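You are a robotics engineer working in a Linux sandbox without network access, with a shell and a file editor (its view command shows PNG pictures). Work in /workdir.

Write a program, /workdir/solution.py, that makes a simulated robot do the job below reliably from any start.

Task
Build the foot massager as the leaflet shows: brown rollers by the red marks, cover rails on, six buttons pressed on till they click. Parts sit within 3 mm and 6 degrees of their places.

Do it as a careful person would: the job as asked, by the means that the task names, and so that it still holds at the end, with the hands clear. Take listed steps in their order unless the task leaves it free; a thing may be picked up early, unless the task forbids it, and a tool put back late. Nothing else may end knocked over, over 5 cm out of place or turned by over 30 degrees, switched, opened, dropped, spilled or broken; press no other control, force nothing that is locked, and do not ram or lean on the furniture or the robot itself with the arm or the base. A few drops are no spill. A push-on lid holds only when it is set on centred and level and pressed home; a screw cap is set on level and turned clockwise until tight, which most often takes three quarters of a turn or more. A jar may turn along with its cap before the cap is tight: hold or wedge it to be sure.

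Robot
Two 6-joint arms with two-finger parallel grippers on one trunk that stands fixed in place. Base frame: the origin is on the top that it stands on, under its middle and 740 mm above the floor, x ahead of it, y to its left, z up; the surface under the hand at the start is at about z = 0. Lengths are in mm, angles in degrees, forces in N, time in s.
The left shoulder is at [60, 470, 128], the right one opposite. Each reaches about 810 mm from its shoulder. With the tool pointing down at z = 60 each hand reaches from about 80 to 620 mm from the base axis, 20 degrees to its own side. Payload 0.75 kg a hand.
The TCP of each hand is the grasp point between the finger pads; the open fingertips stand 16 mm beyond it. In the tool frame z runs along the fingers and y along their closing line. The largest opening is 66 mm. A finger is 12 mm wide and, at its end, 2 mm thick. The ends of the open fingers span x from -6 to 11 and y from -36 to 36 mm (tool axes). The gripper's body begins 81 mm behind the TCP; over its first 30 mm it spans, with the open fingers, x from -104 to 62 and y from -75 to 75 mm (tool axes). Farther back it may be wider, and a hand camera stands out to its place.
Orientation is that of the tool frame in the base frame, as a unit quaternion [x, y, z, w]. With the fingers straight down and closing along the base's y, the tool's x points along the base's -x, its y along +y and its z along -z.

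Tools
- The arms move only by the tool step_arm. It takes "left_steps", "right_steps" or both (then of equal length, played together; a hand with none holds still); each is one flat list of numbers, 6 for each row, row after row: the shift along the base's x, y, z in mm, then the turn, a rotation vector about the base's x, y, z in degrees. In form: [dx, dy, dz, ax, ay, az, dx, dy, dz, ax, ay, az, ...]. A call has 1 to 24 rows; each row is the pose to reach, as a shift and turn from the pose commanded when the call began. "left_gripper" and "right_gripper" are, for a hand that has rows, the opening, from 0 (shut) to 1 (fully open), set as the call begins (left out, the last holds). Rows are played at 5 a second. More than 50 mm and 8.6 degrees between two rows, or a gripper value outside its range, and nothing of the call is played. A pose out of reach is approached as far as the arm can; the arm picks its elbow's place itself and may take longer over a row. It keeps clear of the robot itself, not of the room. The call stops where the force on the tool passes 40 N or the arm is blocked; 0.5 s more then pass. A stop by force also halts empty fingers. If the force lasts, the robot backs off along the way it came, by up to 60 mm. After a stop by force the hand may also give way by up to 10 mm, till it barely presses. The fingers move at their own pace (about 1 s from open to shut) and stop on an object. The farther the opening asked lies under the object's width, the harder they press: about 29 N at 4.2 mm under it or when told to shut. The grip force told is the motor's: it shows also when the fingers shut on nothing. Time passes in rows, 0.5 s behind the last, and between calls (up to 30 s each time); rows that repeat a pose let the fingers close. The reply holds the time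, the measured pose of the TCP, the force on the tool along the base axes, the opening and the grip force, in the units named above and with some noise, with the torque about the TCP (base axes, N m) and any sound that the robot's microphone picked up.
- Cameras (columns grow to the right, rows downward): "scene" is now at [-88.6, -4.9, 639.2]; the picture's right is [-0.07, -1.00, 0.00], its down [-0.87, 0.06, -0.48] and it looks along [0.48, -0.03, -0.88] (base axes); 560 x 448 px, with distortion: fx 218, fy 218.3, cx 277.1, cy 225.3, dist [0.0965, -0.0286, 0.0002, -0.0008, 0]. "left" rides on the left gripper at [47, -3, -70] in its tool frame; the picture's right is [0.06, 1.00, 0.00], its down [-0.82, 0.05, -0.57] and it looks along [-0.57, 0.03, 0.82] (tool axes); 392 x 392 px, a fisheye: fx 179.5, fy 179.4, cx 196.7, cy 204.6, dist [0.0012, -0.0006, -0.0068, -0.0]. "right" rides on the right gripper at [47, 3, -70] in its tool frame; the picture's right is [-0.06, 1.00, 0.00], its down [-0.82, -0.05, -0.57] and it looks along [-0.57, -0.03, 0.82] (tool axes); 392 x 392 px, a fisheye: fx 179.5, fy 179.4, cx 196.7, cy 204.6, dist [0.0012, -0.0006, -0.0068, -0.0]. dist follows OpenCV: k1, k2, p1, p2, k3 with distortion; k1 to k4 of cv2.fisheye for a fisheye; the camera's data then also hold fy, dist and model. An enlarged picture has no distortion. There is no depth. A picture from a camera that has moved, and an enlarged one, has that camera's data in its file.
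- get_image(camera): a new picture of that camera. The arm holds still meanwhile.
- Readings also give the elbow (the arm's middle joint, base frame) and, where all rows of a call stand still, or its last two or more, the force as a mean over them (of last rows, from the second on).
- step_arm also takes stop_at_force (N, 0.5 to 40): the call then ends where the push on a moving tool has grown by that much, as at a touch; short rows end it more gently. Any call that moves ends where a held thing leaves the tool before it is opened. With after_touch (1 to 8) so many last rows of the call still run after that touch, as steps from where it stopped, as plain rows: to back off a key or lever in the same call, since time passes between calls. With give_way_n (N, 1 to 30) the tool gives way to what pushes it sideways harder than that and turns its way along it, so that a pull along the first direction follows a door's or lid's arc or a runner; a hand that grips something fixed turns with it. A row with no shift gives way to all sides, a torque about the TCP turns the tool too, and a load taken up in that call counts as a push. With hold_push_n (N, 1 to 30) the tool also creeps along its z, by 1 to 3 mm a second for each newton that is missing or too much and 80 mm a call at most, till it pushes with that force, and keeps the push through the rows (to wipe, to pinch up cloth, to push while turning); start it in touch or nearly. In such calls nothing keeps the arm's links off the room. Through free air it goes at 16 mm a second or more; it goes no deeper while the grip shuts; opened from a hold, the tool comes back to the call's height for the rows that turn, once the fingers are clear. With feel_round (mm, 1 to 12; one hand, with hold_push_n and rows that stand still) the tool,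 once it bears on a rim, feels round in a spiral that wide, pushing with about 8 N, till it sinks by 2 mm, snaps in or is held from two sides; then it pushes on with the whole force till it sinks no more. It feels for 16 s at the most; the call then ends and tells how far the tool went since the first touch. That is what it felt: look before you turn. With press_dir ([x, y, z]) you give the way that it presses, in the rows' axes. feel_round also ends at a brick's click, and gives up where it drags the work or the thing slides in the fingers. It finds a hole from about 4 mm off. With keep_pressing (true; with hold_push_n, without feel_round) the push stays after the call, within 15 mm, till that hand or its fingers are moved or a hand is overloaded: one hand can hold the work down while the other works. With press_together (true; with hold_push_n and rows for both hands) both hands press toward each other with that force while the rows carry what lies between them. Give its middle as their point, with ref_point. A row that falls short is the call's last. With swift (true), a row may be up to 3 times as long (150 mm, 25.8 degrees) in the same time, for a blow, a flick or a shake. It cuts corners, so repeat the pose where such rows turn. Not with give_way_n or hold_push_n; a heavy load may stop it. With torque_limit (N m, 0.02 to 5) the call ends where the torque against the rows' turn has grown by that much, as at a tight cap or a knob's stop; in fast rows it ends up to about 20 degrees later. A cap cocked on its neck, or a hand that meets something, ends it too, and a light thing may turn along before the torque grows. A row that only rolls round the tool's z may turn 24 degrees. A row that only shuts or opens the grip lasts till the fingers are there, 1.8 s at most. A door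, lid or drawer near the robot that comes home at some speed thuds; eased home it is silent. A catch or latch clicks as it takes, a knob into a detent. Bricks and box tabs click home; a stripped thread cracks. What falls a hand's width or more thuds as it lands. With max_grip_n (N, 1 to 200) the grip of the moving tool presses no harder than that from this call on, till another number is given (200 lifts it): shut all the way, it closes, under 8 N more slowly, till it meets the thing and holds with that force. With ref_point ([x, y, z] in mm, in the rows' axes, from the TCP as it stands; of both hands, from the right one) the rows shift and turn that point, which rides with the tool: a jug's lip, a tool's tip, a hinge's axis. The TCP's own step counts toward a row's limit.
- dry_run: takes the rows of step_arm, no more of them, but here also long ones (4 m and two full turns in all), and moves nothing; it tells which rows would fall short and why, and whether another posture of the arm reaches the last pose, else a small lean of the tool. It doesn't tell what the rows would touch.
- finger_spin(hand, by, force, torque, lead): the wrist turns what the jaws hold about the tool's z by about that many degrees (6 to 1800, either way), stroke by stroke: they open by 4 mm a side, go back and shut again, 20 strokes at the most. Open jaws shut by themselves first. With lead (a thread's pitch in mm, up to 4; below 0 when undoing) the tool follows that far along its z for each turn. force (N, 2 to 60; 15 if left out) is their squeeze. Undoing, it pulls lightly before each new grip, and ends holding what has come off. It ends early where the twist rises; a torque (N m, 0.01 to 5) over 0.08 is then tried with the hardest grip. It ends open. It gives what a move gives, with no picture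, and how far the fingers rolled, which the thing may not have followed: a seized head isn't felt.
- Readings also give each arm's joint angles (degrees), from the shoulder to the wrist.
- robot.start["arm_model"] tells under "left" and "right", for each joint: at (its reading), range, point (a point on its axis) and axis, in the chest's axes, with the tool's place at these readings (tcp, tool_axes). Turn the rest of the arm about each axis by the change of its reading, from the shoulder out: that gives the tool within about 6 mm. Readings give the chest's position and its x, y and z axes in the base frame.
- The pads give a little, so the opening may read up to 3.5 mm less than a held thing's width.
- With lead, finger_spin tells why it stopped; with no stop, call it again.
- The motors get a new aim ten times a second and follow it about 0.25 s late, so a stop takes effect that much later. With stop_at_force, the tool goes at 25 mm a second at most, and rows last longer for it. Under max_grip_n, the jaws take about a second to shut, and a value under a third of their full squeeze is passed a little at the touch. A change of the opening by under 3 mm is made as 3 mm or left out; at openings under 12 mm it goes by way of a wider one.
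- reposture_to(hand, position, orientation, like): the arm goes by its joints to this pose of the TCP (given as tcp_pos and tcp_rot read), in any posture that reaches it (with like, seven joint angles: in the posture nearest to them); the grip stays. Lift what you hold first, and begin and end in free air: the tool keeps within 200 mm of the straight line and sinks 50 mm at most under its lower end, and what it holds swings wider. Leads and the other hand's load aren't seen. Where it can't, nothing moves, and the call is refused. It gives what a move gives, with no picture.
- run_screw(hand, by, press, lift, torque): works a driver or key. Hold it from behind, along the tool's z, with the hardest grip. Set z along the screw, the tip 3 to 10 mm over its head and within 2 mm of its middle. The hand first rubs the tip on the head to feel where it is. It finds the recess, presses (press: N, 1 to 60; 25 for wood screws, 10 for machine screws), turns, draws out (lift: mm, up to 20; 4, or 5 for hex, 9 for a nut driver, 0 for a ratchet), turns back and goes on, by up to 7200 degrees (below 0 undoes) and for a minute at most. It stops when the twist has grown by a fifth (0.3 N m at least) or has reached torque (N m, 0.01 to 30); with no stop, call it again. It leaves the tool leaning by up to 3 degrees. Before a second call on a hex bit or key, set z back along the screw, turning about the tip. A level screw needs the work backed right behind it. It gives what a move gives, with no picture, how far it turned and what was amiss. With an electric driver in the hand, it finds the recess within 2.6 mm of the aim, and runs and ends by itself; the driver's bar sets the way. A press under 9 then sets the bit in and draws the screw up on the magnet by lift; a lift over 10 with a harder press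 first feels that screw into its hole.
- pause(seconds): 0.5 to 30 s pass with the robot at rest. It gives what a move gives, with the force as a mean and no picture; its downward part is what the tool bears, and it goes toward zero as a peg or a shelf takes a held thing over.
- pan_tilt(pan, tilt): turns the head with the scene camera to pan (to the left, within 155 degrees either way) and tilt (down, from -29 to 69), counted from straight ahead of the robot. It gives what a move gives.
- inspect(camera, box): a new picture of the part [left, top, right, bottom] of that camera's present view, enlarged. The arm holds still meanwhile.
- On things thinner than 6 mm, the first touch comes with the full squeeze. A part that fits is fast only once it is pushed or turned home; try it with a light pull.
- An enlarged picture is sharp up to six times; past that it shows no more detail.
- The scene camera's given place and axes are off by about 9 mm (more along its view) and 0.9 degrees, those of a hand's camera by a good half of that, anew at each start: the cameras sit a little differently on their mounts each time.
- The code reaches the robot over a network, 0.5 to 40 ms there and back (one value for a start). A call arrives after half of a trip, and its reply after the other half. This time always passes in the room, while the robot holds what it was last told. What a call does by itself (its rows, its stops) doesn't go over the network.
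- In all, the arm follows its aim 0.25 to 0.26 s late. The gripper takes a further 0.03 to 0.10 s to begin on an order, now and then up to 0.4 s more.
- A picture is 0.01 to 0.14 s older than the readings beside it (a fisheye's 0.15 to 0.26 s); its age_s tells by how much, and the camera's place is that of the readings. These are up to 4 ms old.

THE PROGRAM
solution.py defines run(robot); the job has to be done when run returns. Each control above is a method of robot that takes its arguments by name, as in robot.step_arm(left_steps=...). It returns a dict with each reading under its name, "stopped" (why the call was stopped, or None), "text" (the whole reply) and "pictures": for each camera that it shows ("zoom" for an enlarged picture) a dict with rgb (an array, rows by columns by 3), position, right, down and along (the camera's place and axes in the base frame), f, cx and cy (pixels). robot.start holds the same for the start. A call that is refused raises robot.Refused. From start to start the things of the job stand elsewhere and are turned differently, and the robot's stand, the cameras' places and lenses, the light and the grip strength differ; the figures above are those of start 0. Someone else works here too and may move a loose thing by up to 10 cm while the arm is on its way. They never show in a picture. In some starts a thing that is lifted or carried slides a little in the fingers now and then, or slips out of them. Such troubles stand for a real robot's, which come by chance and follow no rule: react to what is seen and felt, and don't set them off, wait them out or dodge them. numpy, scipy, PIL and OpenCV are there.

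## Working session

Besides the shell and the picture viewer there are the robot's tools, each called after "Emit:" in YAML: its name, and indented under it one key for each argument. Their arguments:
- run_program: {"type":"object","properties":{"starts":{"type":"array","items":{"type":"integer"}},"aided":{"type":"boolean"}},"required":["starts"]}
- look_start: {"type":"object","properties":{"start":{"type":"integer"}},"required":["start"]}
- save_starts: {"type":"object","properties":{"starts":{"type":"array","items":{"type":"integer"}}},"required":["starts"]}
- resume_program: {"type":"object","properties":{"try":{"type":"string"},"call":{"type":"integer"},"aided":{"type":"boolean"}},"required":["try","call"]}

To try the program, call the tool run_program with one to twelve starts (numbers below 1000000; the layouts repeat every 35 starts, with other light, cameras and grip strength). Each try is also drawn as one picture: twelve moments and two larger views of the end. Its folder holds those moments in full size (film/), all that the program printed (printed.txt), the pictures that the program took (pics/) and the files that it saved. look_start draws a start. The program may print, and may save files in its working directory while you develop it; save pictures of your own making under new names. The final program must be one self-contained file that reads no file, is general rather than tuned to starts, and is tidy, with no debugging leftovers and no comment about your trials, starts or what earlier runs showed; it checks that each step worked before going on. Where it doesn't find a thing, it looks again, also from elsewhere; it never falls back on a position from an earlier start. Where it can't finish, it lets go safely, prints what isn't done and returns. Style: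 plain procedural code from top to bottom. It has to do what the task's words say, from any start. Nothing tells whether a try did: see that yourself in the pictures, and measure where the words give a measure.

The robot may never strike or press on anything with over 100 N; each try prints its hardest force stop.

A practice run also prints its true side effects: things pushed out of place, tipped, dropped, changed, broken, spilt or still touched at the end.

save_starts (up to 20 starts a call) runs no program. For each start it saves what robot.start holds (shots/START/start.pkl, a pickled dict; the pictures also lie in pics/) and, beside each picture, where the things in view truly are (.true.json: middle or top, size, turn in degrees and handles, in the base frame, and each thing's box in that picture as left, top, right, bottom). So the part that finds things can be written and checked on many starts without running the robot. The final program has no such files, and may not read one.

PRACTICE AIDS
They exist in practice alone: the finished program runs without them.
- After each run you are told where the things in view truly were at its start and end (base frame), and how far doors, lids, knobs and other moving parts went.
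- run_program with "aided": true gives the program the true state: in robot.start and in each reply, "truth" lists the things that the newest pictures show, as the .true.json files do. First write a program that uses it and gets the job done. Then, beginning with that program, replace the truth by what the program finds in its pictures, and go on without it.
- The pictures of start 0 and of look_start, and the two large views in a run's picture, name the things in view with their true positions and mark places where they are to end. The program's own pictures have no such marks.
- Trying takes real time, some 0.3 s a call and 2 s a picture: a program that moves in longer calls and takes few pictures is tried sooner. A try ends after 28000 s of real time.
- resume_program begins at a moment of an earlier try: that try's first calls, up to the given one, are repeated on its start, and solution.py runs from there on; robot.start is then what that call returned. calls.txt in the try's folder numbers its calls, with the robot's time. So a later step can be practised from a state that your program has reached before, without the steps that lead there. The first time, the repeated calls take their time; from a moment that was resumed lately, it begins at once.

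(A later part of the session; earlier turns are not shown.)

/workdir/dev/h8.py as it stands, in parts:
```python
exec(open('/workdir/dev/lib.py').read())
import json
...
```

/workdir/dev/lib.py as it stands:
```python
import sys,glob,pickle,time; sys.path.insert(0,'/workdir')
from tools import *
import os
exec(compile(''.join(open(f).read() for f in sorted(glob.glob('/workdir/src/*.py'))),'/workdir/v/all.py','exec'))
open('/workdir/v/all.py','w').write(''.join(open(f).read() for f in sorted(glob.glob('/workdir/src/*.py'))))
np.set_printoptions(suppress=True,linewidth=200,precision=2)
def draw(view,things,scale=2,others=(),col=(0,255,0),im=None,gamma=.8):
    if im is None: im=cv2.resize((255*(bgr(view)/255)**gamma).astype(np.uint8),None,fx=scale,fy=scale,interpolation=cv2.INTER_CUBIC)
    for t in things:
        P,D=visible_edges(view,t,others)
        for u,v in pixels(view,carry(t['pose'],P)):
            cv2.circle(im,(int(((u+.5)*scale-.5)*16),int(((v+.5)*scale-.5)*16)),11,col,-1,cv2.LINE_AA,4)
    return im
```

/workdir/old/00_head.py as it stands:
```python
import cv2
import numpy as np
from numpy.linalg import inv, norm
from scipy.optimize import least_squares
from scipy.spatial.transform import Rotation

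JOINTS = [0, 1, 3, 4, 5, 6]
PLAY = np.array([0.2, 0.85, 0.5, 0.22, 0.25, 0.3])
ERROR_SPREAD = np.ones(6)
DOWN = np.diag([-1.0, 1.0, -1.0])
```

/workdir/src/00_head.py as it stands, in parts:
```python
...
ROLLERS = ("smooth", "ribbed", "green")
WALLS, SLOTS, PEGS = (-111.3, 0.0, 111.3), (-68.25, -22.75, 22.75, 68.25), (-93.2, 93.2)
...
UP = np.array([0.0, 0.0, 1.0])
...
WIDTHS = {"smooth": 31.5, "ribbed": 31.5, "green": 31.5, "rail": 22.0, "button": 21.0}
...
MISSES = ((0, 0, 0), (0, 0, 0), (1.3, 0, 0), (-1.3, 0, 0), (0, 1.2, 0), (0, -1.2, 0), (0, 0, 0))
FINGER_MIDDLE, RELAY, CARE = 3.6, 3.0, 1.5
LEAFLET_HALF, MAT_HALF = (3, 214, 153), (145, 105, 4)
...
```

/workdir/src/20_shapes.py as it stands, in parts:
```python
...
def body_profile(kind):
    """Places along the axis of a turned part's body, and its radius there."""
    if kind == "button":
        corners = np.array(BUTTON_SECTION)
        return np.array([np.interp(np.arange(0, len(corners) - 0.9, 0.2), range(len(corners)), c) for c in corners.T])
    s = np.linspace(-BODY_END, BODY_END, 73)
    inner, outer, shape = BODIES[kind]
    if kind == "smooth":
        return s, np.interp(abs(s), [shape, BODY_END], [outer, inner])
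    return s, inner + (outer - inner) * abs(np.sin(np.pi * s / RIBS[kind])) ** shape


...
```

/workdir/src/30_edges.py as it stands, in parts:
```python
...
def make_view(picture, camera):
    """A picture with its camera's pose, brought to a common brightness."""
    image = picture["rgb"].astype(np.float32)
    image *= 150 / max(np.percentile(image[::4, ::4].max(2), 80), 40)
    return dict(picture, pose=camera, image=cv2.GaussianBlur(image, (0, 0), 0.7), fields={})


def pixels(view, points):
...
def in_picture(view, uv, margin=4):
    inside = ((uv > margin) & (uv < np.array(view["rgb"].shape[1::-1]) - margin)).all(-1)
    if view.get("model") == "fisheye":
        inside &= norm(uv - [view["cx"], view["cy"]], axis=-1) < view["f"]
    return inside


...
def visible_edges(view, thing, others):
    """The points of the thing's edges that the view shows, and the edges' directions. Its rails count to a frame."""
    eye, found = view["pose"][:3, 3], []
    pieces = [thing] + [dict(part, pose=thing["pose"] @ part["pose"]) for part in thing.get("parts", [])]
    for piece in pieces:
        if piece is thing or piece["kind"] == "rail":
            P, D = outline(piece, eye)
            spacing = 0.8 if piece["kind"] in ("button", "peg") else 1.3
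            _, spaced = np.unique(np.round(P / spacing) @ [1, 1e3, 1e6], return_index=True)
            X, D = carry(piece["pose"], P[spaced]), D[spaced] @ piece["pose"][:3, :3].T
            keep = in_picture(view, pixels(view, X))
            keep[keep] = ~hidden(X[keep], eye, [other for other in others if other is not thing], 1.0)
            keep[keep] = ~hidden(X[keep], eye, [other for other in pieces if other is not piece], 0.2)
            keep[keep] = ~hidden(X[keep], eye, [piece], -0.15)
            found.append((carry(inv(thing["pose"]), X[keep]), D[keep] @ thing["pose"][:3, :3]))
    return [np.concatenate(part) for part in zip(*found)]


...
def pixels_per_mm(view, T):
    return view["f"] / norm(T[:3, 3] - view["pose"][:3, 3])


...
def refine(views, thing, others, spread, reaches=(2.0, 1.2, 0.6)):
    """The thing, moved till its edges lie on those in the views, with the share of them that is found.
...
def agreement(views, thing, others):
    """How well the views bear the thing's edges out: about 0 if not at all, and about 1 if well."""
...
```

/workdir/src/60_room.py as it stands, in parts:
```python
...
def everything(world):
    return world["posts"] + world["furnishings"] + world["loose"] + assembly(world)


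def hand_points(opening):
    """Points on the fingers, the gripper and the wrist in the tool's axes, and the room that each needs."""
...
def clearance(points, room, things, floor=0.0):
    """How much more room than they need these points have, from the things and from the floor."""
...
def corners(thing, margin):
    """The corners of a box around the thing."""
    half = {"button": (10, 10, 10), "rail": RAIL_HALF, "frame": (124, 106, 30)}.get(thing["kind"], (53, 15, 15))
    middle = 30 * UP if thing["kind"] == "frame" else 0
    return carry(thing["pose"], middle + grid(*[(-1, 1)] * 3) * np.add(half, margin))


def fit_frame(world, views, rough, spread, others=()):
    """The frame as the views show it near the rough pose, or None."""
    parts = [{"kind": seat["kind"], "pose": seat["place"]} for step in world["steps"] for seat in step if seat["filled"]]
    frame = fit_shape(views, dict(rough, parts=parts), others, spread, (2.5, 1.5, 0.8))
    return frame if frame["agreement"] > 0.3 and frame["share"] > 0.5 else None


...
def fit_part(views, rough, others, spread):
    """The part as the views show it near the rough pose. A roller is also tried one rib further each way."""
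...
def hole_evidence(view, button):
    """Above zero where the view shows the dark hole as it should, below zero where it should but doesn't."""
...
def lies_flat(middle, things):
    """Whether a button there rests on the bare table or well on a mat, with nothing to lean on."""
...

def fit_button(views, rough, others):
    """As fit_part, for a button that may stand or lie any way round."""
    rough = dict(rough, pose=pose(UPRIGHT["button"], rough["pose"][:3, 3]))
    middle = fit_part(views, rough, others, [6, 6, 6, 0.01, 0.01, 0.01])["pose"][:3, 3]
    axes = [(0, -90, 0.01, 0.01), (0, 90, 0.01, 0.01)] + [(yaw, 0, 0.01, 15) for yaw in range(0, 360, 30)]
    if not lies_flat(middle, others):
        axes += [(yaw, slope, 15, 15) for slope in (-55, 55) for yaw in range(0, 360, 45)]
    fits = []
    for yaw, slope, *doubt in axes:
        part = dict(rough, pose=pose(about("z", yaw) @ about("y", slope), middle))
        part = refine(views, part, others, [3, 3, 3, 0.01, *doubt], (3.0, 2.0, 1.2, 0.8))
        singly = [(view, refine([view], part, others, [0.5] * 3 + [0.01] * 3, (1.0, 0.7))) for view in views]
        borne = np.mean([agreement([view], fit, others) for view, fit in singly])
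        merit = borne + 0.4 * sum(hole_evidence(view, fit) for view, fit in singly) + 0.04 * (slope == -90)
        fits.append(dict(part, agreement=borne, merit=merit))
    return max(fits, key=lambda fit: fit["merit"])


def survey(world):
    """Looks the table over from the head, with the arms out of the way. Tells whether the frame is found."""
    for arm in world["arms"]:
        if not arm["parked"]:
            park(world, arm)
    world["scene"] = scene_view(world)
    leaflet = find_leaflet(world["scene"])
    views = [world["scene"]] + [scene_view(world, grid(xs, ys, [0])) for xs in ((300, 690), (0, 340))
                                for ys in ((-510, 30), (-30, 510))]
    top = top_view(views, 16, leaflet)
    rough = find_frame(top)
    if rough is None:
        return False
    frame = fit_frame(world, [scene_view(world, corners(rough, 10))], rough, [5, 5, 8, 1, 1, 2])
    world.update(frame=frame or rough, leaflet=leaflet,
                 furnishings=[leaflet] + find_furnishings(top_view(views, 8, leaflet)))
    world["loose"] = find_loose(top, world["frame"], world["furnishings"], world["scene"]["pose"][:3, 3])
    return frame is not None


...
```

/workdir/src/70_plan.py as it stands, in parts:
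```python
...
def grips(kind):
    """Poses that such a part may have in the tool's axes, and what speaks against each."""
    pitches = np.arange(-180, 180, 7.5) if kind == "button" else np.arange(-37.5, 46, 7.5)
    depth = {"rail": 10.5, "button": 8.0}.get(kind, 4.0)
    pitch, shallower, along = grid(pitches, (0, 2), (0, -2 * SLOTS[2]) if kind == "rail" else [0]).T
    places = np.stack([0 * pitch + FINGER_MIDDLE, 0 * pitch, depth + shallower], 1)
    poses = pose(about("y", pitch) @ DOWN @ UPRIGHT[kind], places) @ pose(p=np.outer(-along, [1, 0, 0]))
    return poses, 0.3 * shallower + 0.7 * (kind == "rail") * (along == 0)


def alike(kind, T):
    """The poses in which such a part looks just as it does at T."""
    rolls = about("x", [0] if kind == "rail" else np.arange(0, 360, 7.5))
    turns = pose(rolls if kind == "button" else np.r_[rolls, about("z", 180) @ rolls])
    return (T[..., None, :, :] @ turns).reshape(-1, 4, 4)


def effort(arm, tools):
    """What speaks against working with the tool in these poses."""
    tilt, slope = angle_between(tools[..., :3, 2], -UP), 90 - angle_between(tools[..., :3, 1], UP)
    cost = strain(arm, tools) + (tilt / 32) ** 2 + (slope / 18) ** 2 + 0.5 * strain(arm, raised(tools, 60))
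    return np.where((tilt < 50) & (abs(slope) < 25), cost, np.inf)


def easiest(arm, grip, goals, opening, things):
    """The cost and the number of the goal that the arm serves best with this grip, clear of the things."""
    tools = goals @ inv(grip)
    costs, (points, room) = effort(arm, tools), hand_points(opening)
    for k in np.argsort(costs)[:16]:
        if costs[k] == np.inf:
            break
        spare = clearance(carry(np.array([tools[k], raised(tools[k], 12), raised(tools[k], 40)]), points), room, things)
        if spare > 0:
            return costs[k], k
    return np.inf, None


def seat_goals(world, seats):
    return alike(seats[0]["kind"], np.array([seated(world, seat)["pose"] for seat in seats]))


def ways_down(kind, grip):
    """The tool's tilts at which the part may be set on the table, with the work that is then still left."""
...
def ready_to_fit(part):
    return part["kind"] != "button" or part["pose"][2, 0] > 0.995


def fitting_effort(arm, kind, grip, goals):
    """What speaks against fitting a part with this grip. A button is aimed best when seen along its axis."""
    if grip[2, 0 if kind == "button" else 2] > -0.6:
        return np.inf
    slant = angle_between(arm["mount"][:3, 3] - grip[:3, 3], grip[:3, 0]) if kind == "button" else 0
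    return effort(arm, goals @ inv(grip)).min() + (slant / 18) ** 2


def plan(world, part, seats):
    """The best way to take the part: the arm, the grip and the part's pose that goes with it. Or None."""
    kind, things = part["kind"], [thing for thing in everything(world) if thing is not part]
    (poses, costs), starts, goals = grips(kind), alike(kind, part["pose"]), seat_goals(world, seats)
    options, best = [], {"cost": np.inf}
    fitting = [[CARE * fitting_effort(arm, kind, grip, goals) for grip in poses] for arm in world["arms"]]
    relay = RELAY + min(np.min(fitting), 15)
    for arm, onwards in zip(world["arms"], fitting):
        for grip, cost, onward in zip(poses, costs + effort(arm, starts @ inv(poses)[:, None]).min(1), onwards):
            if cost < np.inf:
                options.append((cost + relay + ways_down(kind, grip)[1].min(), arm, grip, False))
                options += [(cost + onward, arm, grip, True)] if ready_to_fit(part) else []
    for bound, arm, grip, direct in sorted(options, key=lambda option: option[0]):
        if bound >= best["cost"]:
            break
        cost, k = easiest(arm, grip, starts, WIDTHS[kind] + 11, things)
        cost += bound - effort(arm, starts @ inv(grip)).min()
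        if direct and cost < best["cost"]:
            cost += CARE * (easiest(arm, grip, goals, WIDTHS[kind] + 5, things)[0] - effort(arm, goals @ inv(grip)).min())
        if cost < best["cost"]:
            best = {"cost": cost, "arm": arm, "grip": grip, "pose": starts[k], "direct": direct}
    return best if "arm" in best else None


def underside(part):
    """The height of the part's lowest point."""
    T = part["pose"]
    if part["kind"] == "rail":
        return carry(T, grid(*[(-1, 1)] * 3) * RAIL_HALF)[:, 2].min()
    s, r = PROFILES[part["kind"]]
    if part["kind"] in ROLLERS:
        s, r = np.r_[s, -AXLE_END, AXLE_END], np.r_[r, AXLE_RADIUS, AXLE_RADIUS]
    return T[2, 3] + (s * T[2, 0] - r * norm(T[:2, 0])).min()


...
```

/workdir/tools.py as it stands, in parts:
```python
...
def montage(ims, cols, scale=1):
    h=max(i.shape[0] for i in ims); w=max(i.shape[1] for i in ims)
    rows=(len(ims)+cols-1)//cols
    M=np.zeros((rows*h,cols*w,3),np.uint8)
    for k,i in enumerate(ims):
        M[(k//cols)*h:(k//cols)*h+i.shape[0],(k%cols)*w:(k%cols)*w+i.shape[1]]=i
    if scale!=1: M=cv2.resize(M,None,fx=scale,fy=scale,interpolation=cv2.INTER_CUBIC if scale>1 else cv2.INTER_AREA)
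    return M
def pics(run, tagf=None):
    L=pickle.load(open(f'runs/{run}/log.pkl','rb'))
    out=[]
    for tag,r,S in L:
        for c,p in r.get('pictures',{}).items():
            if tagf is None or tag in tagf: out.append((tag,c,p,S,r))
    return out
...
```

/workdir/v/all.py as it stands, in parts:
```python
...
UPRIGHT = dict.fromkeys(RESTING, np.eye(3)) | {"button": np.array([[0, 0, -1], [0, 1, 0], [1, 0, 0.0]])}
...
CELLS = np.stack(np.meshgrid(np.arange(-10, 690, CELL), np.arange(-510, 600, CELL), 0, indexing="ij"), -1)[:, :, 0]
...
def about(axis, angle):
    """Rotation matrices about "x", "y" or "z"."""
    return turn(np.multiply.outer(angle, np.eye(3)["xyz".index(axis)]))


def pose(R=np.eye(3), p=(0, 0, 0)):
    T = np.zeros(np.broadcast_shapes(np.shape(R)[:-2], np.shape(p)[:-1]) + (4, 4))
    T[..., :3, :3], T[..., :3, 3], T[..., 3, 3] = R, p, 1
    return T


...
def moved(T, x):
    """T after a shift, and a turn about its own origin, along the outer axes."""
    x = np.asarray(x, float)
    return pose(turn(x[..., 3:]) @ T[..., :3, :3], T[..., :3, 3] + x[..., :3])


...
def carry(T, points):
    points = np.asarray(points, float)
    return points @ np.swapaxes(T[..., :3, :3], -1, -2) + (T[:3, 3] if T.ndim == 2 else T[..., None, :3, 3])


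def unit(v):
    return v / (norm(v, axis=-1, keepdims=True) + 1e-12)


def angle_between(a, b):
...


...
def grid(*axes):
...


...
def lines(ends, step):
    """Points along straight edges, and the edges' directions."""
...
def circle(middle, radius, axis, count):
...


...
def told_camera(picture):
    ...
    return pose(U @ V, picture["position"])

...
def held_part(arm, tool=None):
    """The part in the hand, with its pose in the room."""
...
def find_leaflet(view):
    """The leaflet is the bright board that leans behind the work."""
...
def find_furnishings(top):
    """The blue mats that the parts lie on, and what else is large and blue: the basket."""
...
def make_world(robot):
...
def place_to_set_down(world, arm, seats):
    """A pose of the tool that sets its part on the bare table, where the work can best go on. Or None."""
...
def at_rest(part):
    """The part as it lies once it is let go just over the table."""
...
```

View /workdir/v/a.png

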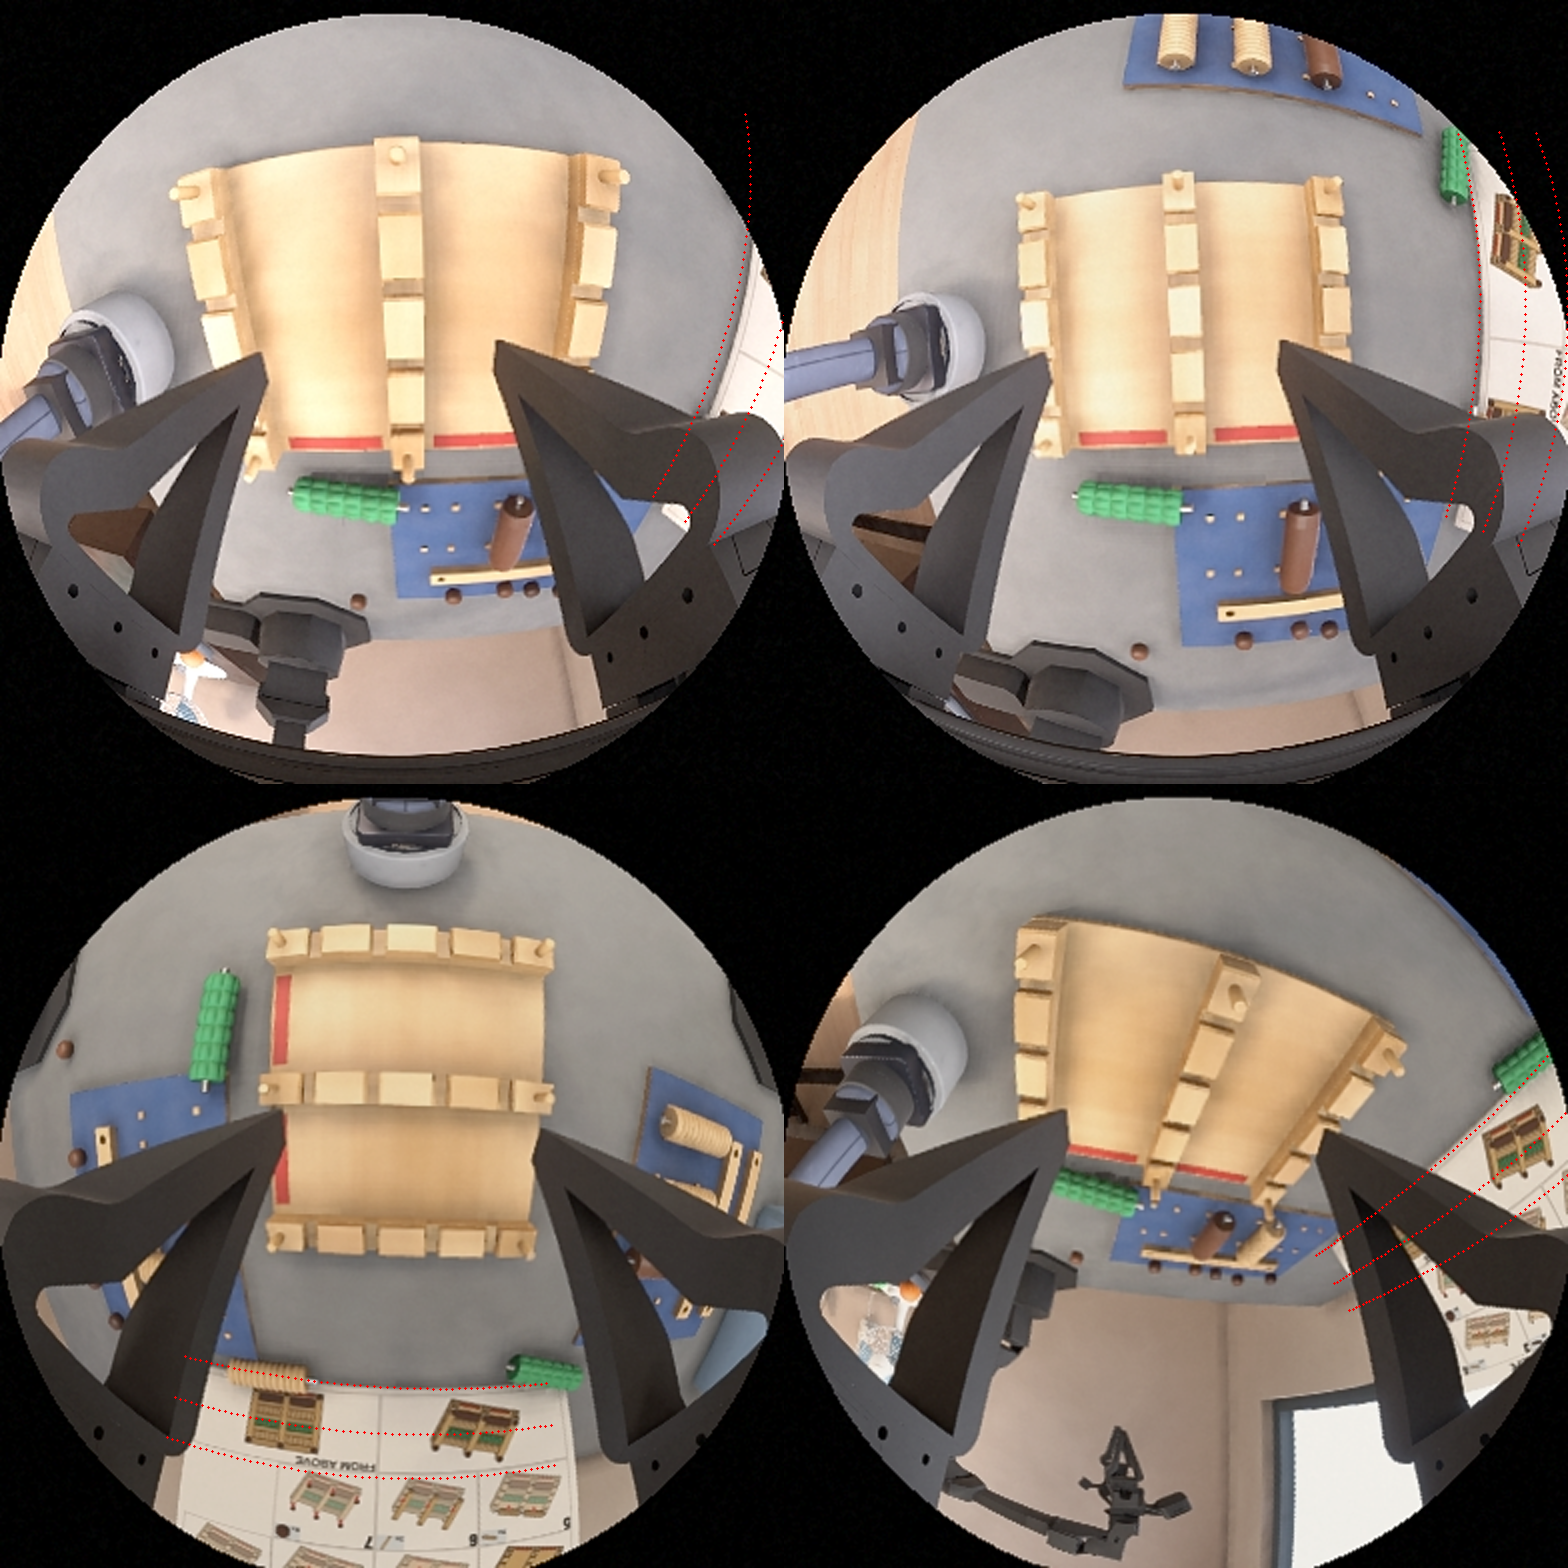

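```bash
cd /workdir; cp -r src old/src_019; python3 - <<'E'
import re
def sub(f,a,b):
    s=open(f).read(); assert s.count(a)==1,(f,a,s.count(a)); open(f,'w').write(s.replace(a,b))
sub('src/20_shapes.py','''        return np.array([np.interp(np.arange(0, len(corners) - 0.9, 0.2), range(len(corners)), c) for c in corners.T])
''','''        pieces = [np.linspace(a, b, int(norm(b - a) / 0.8), endpoint=False) for a, b in zip(corners, corners[1:])]
        return np.concatenate(pieces + [corners[-1:]]).T
''')
sub('src/30_edges.py','''            spacing = 0.8 if piece["kind"] in ("button", "peg") else 1.3
            _, spaced = np.unique(np.round(P / spacing) @ [1, 1e3, 1e6], return_index=True)
            X, D = carry(piece["pose"], P[spaced]), D[spaced] @ piece["pose"][:3, :3].T
            keep = in_picture(view, pixels(view, X))
''','''            X, D = carry(piece["pose"], P), D @ piece["pose"][:3, :3].T
            keep = in_picture(view, pixels(view, X))
''')
sub('src/30_edges.py','''            found.append((carry(inv(thing["pose"]), X[keep]), D[keep] @ thing["pose"][:3, :3]))
    return [np.concatenate(part) for part in zip(*found)]
''','''            found.append((X[keep], D[keep]))
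    X, D = (np.concatenate(part) for part in zip(*found))
    cells = np.round(pixels(view, X) / pixels_per_mm(view, thing["pose"]) / (0.8 if thing["kind"] == "button" else 1.2))
    _, spaced = np.unique(cells @ [1, 1e4], return_index=True)
    return carry(inv(thing["pose"]), X[spaced]), D[spaced] @ thing["pose"][:3, :3]
''')
s=open('src/60_room.py').read()
a=s.index('def fit_button'); b=s.index('def survey')
s=s[:a]+'''def fit_button(views, rough, others):
    """As fit_part, for a button that may stand or lie any way round. Only one that lies flat is known well."""
    rough = dict(rough, pose=pose(UPRIGHT["button"], rough["pose"][:3, 3]))
    middle = fit_part(views, rough, others, [6, 6, 6, 0.01, 0.01, 0.01])["pose"][:3, 3]
    flat = lies_flat(middle, others)
    axes = np.r_[grid([0], [-90, 90]), grid(np.arange(0, 360, 15), [0]), grid(np.arange(0, 360, 30), [-58, 58])]
    fits = []
    for yaw, slope in axes[:26] if flat else axes:
        part = dict(rough, pose=pose(about("z", yaw) @ about("y", slope), middle))
        singly = [(view, refine([view], part, others, [1.5] * 3 + [0.01] * 3, (4, 2.5, 1.5, 0.8))) for view in views]
        borne = np.mean([agreement([view], fit, others) for view, fit in singly])
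        merit = borne + 0.4 * sum(hole_evidence(view, fit) for view, fit in singly) + 0.04 * (slope == -90)
        place = np.mean([fit["pose"][:3, 3] for _, fit in singly], 0)
        fits.append(dict(part, pose=pose(part["pose"][:3, :3], place), agreement=borne, merit=merit, flat=flat))
    return refine(views, max(fits, key=lambda fit: fit["merit"]), others, [2] * 3 + [0.01] * 3, (3, 2))


'''+s[b:]
open('src/60_room.py','w').write(s)
E
cat > dev/h9.py <<'E'
exec(open('/workdir/dev/lib.py').read())
_max=max
def max(*a,**k):
    if 'key' in k and isinstance(a[0],list) and len(a[0])>20:
        F=sorted(a[0],key=k['key'],reverse=True); b=F[0]
        o=[f for f in F if angle_between(f['pose'][:3,0],b['pose'][:3,0])>40][0]
        print('     best %.2f agr %.2f | other %.2f'%(b['merit'],b['agreement'],o['merit']),o['pose'][:3,0],'up %.2f'%a[0][0]['merit'])
    return _max(*a,**k)
ims=[]
for run in sys.argv[1:]:
    rec,W=pickle.load(open(f'runs/{run}/log.pkl','rb'))
    for name,vs,args,others,res in rec:
        if name.endswith('button') and len(vs)==2 and args[1] is None:
            V=[make_view(v,v['pose']) for v in vs]; t=time.time()
            f=fit_button(V,args[0],others)
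            print(run,name,res['pose'][:3,3],res['pose'][:3,0],'->',f['pose'][:3,3],f['pose'][:3,0],f['flat'],'%.1fs'%(time.time()-t))
            for v in V:
                im=cv2.resize(draw(v,[f],1.5),(260,260),interpolation=cv2.INTER_AREA); cv2.putText(im,name[:4],(3,14),0,.5,(0,255,255)); ims.append(im)
cv2.imwrite('v/a.png',montage(ims,6))
E
export OMP_NUM_THREADS=1; python3 dev/h9.py 019_start5 017_start7
```

```text
     best 1.26 agr 1.26 | other 1.02 [-0.97  0.26  0.  ] up 1.00
019_start5 f127_button [ 336.19 -394.4    14.04] [-0.  0.  1.] -> [ 336.7  -393.12   12.54] [ 0.26  0.97 -0.  ] True 1.6s
     best 1.11 agr 1.11 | other 0.87 [0. 0. 1.] up 0.87
019_start5 f135_button [107.46  80.96  11.08] [0.92 0.4  0.  ] -> [107.55  81.13  10.81] [0.87 0.5  0.  ] True 1.5s
     best 1.33 agr 1.29 | other 0.94 [-0.5   0.87  0.  ] up 1.33
019_start5 f140_button [113.17 176.71  10.13] [0. 0. 1.] -> [113.08 176.88  10.09] [0. 0. 1.] True 1.5s
     best 1.32 agr 1.28 | other 1.08 [-0.87 -0.5   0.  ] up 1.32
019_start5 f149_button [ 380.79 -329.71   18.39] [-0. -0.  1.] -> [ 381.08 -329.69   17.56] [-0. -0.  1.] True 1.5s
     best 1.33 agr 1.29 | other 1.09 [-0.97 -0.26  0.  ] up 1.33
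019_start5 f162_button [ 430.79 -329.31   18.74] [-0. -0.  1.] -> [ 431.08 -329.41   17.91] [-0.  0.  1.] True 1.4s
     best 1.33 agr 1.29 | other 0.96 [0. 1. 0.] up 1.33
019_start5 f185_button [87.85 81.2   9.09] [0. 0. 1.] -> [87.84 81.18  8.98] [0. 0. 1.] True 1.3s
     best 1.32 agr 1.28 | other 1.01 [-1.  0.  0.] up 1.32
019_start5 f196_button [ 279.55 -359.12   13.22] [-0. -0.  1.] -> [ 279.52 -358.99   13.51] [-0.  0.  1.] False 2.4s
     best 1.33 agr 1.29 | other 1.01 [-0.26  0.97  0.  ] up 1.33
019_start5 f217_button [91.33 75.11  8.37] [-0.  0.  1.] -> [91.38 75.12  8.36] [-0.  0.  1.] True 1.4s
     best 1.90 agr 1.10 | other 1.23 [0. 0. 1.] up 1.23
019_start5 f228_button [ 498.83 -383.46   10.86] [ 0.  0. -1.] -> [ 498.87 -383.48   10.89] [ 0.  0. -1.] True 1.2s
     best 1.26 agr 1.22 | other 0.91 [-0.87  0.5   0.  ] up 1.26
019_start5 f233_button [  99.8  -319.59   10.11] [-0. -0.  1.] -> [  99.61 -319.78   10.11] [0. 0. 1.] True 1.4s
     best 1.97 agr 1.17 | other 1.33 [0. 0. 1.] up 1.33
019_start5 f248_button [ 166.79 -116.61    9.05] [ 0. -0. -1.] -> [ 167.07 -116.67    9.29] [ 0. -0. -1.] True 1.3s
     best 1.23 agr 1.23 | other 0.90 [0. 0. 1.] up 0.90
019_start5 f253_button [149.57 -93.3    7.97] [ 0.84 -0.54 -0.  ] -> [149.92 -93.36   8.05] [ 0.87 -0.5  -0.  ] True 1.3s
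     best 1.27 agr 1.23 | other 0.93 [-0.71 -0.71  0.  ] up 1.27
019_start5 f258_button [208.28 178.01   9.37] [ 0. -0.  1.] -> [208.08 178.36  10.08] [ 0. -0.  1.] True 1.3s
     best 1.31 agr 1.27 | other 0.95 [-1.  0.  0.] up 1.31
017_start7 f195_button [ 473.23 -321.31   17.36] [ 0. -0.  1.] -> [ 473.17 -321.36   17.34] [0. 0. 1.] True 1.3s
     best 1.34 agr 1.30 | other 1.06 [-0.87 -0.5   0.  ] up 1.34
017_start7 f204_button [ 374.71 -332.76   16.93] [-0. -0.  1.] -> [ 374.91 -332.61   16.51] [-0. -0.  1.] True 1.3s
     best 1.22 agr 1.18 | other 1.08 [ 0.5  -0.87  0.  ] up 1.22
017_start7 f213_button [ 323.72 -333.54   17.91] [ 0. -0.  1.] -> [ 323.65 -333.43   17.38] [ 0. -0.  1.] True 1.3s
     best 1.26 agr 1.22 | other 1.13 [ 0.71 -0.71  0.  ] up 1.26
017_start7 f222_button [ 273.32 -333.22   16.97] [ 0. -0.  1.] -> [ 272.79 -332.72   15.75] [0. 0. 1.] True 1.3s
     best 1.30 agr 1.26 | other 0.93 [ 0.5  -0.87  0.  ] up 1.30
017_start7 f231_button [ 223.9  -333.28   17.05] [0. 0. 1.] -> [ 223.85 -333.33   16.79] [0. 0. 1.] True 1.3s
     best 1.11 agr 1.07 | other 0.98 [ 0.26 -0.97  0.  ] up 1.11
017_start7 f240_button [ 412.61 -347.98   16.88] [ 0.25 -0.41  0.88] -> [ 412.67 -348.02   17.18] [0. 0. 1.] False 2.3s
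     best 1.21 agr 1.17 | other 0.97 [-0.26  0.97  0.  ] up 1.21
017_start7 f246_button [109.52  98.8    8.8 ] [-0.  0.  1.] -> [109.51  98.9    8.85] [-0.  0.  1.] True 1.3s
```

```bash
cd /workdir; python3 - <<'E'
def sub(f,a,b):
    s=open(f).read(); assert s.count(a)==1,(f,a,s.count(a)); open(f,'w').write(s.replace(a,b))
sub('src/60_room.py','''    return refine(views, max(fits, key=lambda fit: fit["merit"]), others, [2] * 3 + [0.01] * 3, (3, 2))
''','''    return max(fits, key=lambda fit: fit["merit"])
''')
sub('src/60_room.py','''        place = np.mean([fit["pose"][:3, 3] for _, fit in singly], 0)
''','''        place = np.mean([fit["pose"][:3, 3] for _, fit in singly], 0)
''')
sub('src/00_head.py','''FINGER_MIDDLE, RELAY''','''DEPTHS = dict.fromkeys(ROLLERS, (4, 6, 10.5)) | {"rail": (10.5, 12.5), "button": (8, 10)}
SQUEEZES = ((11, 0), (7, 0), (5, 1), (4, 3), (4, 6))
FINGER_MIDDLE, RELAY''')
s=open('src/70_plan.py').read()
s=s.replace('''    depth = {"rail": 10.5, "button": 8.0}.get(kind, 4.0)
    pitch, shallower, along = grid(pitches, (0, 2), (0, -2 * SLOTS[2]) if kind == "rail" else [0]).T
    places = np.stack([0 * pitch + FINGER_MIDDLE, 0 * pitch, depth + shallower], 1)
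''','''    pitch, depth, along = grid(pitches, DEPTHS[kind], (0, -2 * SLOTS[2]) if kind == "rail" else [0]).T
    places = np.stack([0 * pitch + FINGER_MIDDLE, 0 * pitch, depth], 1)
''').replace('0.3 * shallower + 0.7','0.4 * (depth - depth.min()) + 0.7')
a=s.index('def easiest'); b=s.index('def seat_goals')
s=s[:a]+'''def drawn_back(tool, way):
    """The tool's pose, drawn up by so much, square to its closing line."""
    return moved(tool, np.r_[way * unit(UP - tool[2, 1] * tool[:3, 1]), 0, 0, 0])


def easiest(arm, grip, goals, opening, things, overlap=0):
    """The cost and the number of the goal that the arm serves best with this grip, clear of the things."""
    tools = goals @ inv(grip)
    costs, (points, room) = effort(arm, tools), hand_points(opening)
    for k in np.argsort(costs)[:16]:
        if costs[k] == np.inf:
            break
        path = np.array([drawn_back(tools[k], way) for way in (0, 12, 30)])
        if clearance(carry(path, points), room, things, overlap) > -overlap:
            return costs[k], k
    return np.inf, None


'''+s[b:]
a=s.index('def plan('); b=s.index('def underside')
s=s[:a]+'''def plan(world, part, seats):
    """The best way to take the part: the arm, the grip, the opening and the part's pose that goes with it. Or None.

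    Where there is little room, the fingers open less, and at the worst they brush past what is in the way."""
    kind, things = part["kind"], [thing for thing in everything(world) if thing is not part]
    (poses, costs), starts, goals = grips(kind), alike(kind, part["pose"]), seat_goals(world, seats)
    options, best = [], {"cost": np.inf}
    fitting = [[CARE * fitting_effort(arm, kind, grip, goals) for grip in poses] for arm in world["arms"]]
    relay = RELAY + min(np.min(fitting), 15)
    for arm, onwards in zip(world["arms"], fitting):
        for grip, cost, onward in zip(poses, costs + effort(arm, starts @ inv(poses)[:, None]).min(1), onwards):
            if cost < np.inf:
                options.append((cost + relay + ways_down(kind, grip)[1].min(), arm, grip, False))
                options += [(cost + onward, arm, grip, True)] if ready_to_fit(part) else []
    for spare, overlap in SQUEEZES:
        for bound, arm, grip, direct in sorted(options, key=lambda option: option[0]):
            if bound >= best["cost"]:
                break
            cost, k = easiest(arm, grip, starts, WIDTHS[kind] + spare, things, overlap)
            cost += bound - effort(arm, starts @ inv(grip)).min()
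            if direct and cost < best["cost"]:
                onward = easiest(arm, grip, goals, WIDTHS[kind] + 5, things)[0]
                cost += CARE * (onward - effort(arm, goals @ inv(grip)).min())
            if cost < best["cost"]:
                best = {"cost": cost, "arm": arm, "grip": grip, "pose": starts[k], "direct": direct}
        if "arm" in best:
            return dict(best, opening=WIDTHS[kind] + spare + 1, cost=best["cost"] + 11 - spare + overlap)
    return None


'''+s[b:]
s=s.replace('''part["kind"] != "button" or part["pose"][2, 0] > 0.995''','''part["kind"] != "button" or part["pose"][2, 0] > 0.995 and part.get("flat", True)''')
open('src/70_plan.py','w').write(s)
E
cat dev/p1.py | head -50
```

```text
from lib import *
O,W=pickle.load(open('runs/016_start5/log.pkl','rb'))
for step in W['steps']:
    for p in W['loose']:
        if p['kind']==step[0]['kind']:
            t0=time.time(); j=plan(W,p,step); print(p['kind'],p['pose'][:3,3],j and (j['arm']['hand'],j['direct'],round(j['cost'],2),j['grip'][:3,3],angle_between((j['pose']@inv(j['grip']))[:3,2],-UP).round()),'%.2f'%(time.time()-t0))
    if step[0]['kind']!='button':
        for s in step: s['filled']=True
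W['loose']=[p for p in W['loose'] if p['kind']=='button']
p=W['loose'][0]; p['pose']=pose(about('y',90),[500,-383,9])
for k in range(4):
    t0=time.time(); j=plan(W,p,step[-1:]); a=j['arm']; print(a['hand'],j['direct'],j['cost'],(j['pose']@inv(j['grip']))[:3,2],time.time()-t0)
    if j['direct']: break
    W['loose']=[x for x in W['loose'] if x is not p]; a['held']=dict(kind='button',pose=j['grip']); T=place_to_set_down(W,a,step[-1:]); p=at_rest(held_part(a,T)); print('  down',T[:3,2],held_part(a,T)['pose'][:3,[0,3]].T.ravel(),time.time()-t0); a['held']=None; W['loose'].append(p)
```

```bash
cd /workdir; cat > dev/p2.py <<'E'
exec(open('/workdir/dev/lib.py').read())
import json
class Rb: pass
KIND={'smo':'smooth','rib':'ribbed','kno':'green','cov':'rail','woo':'button'}
def scene_view(w,p=None): return w['scene']
_tv=top_view
for n in map(int,sys.argv[1:]):
    S=pickle.load(open(f'shots/{n}/start.pkl','rb')); rb=Rb(); rb.start=S
    W=make_world(rb); p=S['pictures']['scene']; v=make_view(p,told_camera(p)); L=find_leaflet(v); W['scene']=v
    W['leaflet']=L; W['furnishings']=[L]+find_furnishings(_tv([v],8,L))
    top_view=lambda *a:{k:np.zeros(CELLS.shape[:2],np.float32) for k in('wood','brown','green')}
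    T=json.load(open(f'shots/{n}/pics/000_scene.true.json')); T=T if isinstance(T,list) else T['things']
    for t in T:
        c=np.array(t['centre'])
        if 'frame' in t['name']: W['frame']={'kind':'frame','pose':pose(about('z',t['yaw']),c*[1,1,0])}; continue
        k=KIND[t['name'][:3]]
        R=about('z',t['yaw']+90*(k=='rail'))@UPRIGHT[k]
        if k=='button' and t['tilt']>60: R=about('z',t['yaw'])@about('y',t['tilt']-90)
        W['loose'].append({'kind':k,'pose':pose(R,c+[0,0,.7*(k in ROLLERS)]),'flat':t['tilt'] in(0,90,180,179)})
    out=[];t0=time.time()
    for step in W['steps']:
        for it in range(30):
            seats=[s for s in step if not s['filled']]
            parts=[p for p in W['loose'] if p['kind']==step[0]['kind']]
            if not seats or not parts: break
            jobs=[(plan(W,p,seats),p) for p in parts]; 
            if not any(j for j,p in jobs): out.append('NOPLAN %s %s'%(parts[0]['kind'],parts[0]['pose'][:3,3])); W['loose']=[x for x in W['loose'] if x is not parts[0]]; continue
            j,p=min([x for x in jobs if x[0]],key=lambda x:x[0]['cost']); a=j['arm']; W['loose']=[x for x in W['loose'] if x is not p]
            tight=j['opening']-WIDTHS[p['kind']]-1
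            out.append(p['kind'][:2]+('' if tight==11 else '[T%d c%.0f %s]'%(tight,j['cost'],p['pose'][:2,3]))+('' if j['direct'] else '*'))
            if j['direct']:
                goals=seat_goals(W,seats); _,k=easiest(a,j['grip'],goals,WIDTHS[p['kind']]+5,everything(W)); seats[k*len(seats)//len(goals)]['filled']=True
            else:
                a['held']=dict(kind=p['kind'],pose=j['grip']); Tl=place_to_set_down(W,a,seats)
                if Tl is None: out.append('NOPLACE')
                else: W['loose'].append(at_rest(held_part(a,Tl)))
                a['held']=None
    print(n,' '.join(out),'%.0fs'%(time.time()-t0),flush=True)
E
export OMP_NUM_THREADS=1; (python3 dev/p2.py $(seq 0 2 34) > v/p2a.txt 2>&1 &) ; timeout 570 python3 dev/p2.py $(seq 1 2 33) > v/p2b.txt 2>&1; sleep 5; sort -n v/p2a.txt v/p2b.txt
```

```text
0 sm sm ri ri gr gr ri ri ra ra ra bu bu bu bu 2s
1 sm sm ri ri gr gr ri ri ra ra ra bu bu bu bu[T5 c13 [ 280. -361.]]* bu 5s
2 sm sm ri ri gr gr* gr ri ri* ri ra ra ra bu bu bu bu 3s
3 sm sm ri ri gr gr ri ri ra ra ra bu bu bu bu 2s
4 sm sm* sm ri ri gr gr ri ri ra ra ra[T4 c13 [364. 397.]] bu bu bu bu 3s
5 sm sm ri ri gr gr ri ri ra ra ra bu bu bu* bu bu* bu 3s
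6 sm sm ri ri gr gr ri ri* ri ra ra ra bu bu bu bu 2s
7 sm sm ri ri gr gr ri ri ra ra ra bu bu bu bu 2s
8 sm sm ri ri gr gr ri ri* ri ra ra ra[T4 c19 [370. 394.]]* ra bu bu bu bu* bu 5s
9 sm sm ri ri gr gr ri* ri ri* ri ra ra ra bu bu bu bu 3s
10 sm sm ri ri gr gr ri ri* ri ra ra ra bu bu bu bu 2s
11 sm sm ri ri gr gr ri ri ra ra ra bu bu bu bu 2s
12 sm sm ri ri gr gr ri ri ra ra ra bu bu bu bu 2s
13 sm sm ri ri gr gr ri ri ra ra ra bu bu bu bu 2s
14 sm sm ri ri gr gr ri ri ra ra ra bu bu bu bu 2s
15 sm sm ri ri gr gr ri ri ra ra ra bu bu bu bu 2s
16 sm sm ri ri gr gr ri ri ra ra ra bu bu bu* bu* bu bu* bu* bu 4s
17 sm sm ri ri gr gr ri ri ra ra ra bu bu bu bu 2s
18 sm sm ri ri gr gr ri ri ra ra ra bu bu bu bu 2s
19 sm NOPLAN smooth [378.  211.   23.7] ri ri gr NOPLAN green [444.  211.   23.7] NOPLAN ribbed [246.  210.   23.7] NOPLAN ribbed [312.  210.   23.7] ra NOPLAN rail [343. 291.  14.] NOPLAN rail [334. 365.  13.] bu bu bu bu* bu 43s
20 sm sm ri ri gr gr ri ri ra ra ra bu bu bu bu 1s
21 sm sm ri ri gr gr ri ri ra ra ra bu bu bu bu* bu 2s
22 sm sm ri ri gr gr ri ri ra ra ra bu bu bu bu 1s
23 sm sm ri ri gr gr* gr ri* ri ri* ri ra ra ra bu bu bu bu* bu* bu 4s
24 sm sm ri ri gr gr ri ri ra ra ra bu bu bu bu* bu* bu 2s
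25 sm sm ri ri gr gr* gr ri* ri ri* ri ra ra ra* ra bu bu bu bu 3s
26 sm sm ri ri gr gr ri ri ra ra ra bu bu bu bu* bu* bu 3s
27 sm sm ri ri gr gr ri ri ra ra ra bu bu bu bu 1s
28 sm sm ri ri gr gr ri ri ra ra ra bu bu bu bu 1s
29 sm sm ri ri gr gr ri ri ra ra ra bu bu bu bu 1s
30 sm sm* sm ri ri gr gr ri ri ra ra ra* ra bu bu bu bu 2s
31 sm sm ri ri gr gr ri ri ra ra ra bu bu* bu bu* bu* bu bu* bu* bu 4s
32 sm sm ri ri gr gr ri ri ra ra ra bu bu bu* bu bu* bu* bu 3s
33 sm sm ri ri gr gr ri ri ra ra ra bu bu bu bu 1s
34 sm sm* sm ri ri gr gr ri ri ra ra ra bu bu bu bu 2s
```

```bash
cd /workdir; cat > dev/p3.py <<'E'
exec(open('/workdir/dev/lib.py').read())
ims=[]
for n in map(int,sys.argv[1:]):
    S=pickle.load(open(f'shots/{n}/start.pkl','rb')); p=S['pictures']['scene']; v=make_view(p,told_camera(p)); L=find_leaflet(v)
    F=find_furnishings(top_view([v],8,L)); im=draw(v,[],3)
    for f in F:
        print(n,f['kind'],f['pose'][:3,3],f['half'])
        c=grid(*[(-1,1)]*3)*f['half']; P=lines([(a,b) for a,b in itertools.combinations(c,2) if (a!=b).sum()==1],5)[0]
        for u in pixels(v,carry(f['pose'],P)): cv2.circle(im,(int(u[0]*3+1),int(u[1]*3+1)),1,(0,0,255),-1)
    ims.append(im[300:900,100:900])
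cv2.imwrite('v/a.png',montage(ims,2))
E
export OMP_NUM_THREADS=1; python3 dev/p3.py 19 4 8 26; grep -A6 "== 19" v/layouts.txt
```

```text
19 mat [ 360. -285.    4.] (145, 105, 4)
19 basket [420.  375.   52.5] [220.  222.5  52.5]
4 mat [ 335.  -237.5    4. ] (145, 105, 4)
4 mat [340. 315.   4.] (145, 105, 4)
4 basket [495.  537.5  52.5] [180.   60.   52.5]
8 mat [ 355. -250.    4.] (145, 105, 4)
8 mat [352.5 305.    4. ] (145, 105, 4)
8 basket [440.   493.75  52.5 ] [102.5   26.25  52.5 ]
26 mat [ 367.5 -235.     4. ] (145, 105, 4)
26 mat [362.5 312.5   4. ] (145, 105, 4)
26 basket [508.75 563.75  52.5 ] [178.75  33.75  52.5 ]
== 19 16
   cover r (334,365,13|-107,10) (343,291,14|-90,0) (355,-331,14|-90,0)
   knobbed (178,-238,20|13,14) (444,211,23|-90,3)
   ribbed  (246,210,23|-90,3) (312,210,23|-90,3) (389,-250,23|-90,3) (455,-250,23|-90,3)
   roller  (333,2,29|-10,0)
   smooth  (323,-250,23|-90,3) (378,211,23|-90,3)
   wooden  (162,-389,9|-14,0) (256,-435,9|-162,0) (330,-383,17|-90,0) (369,-410,12|-148,30)
```

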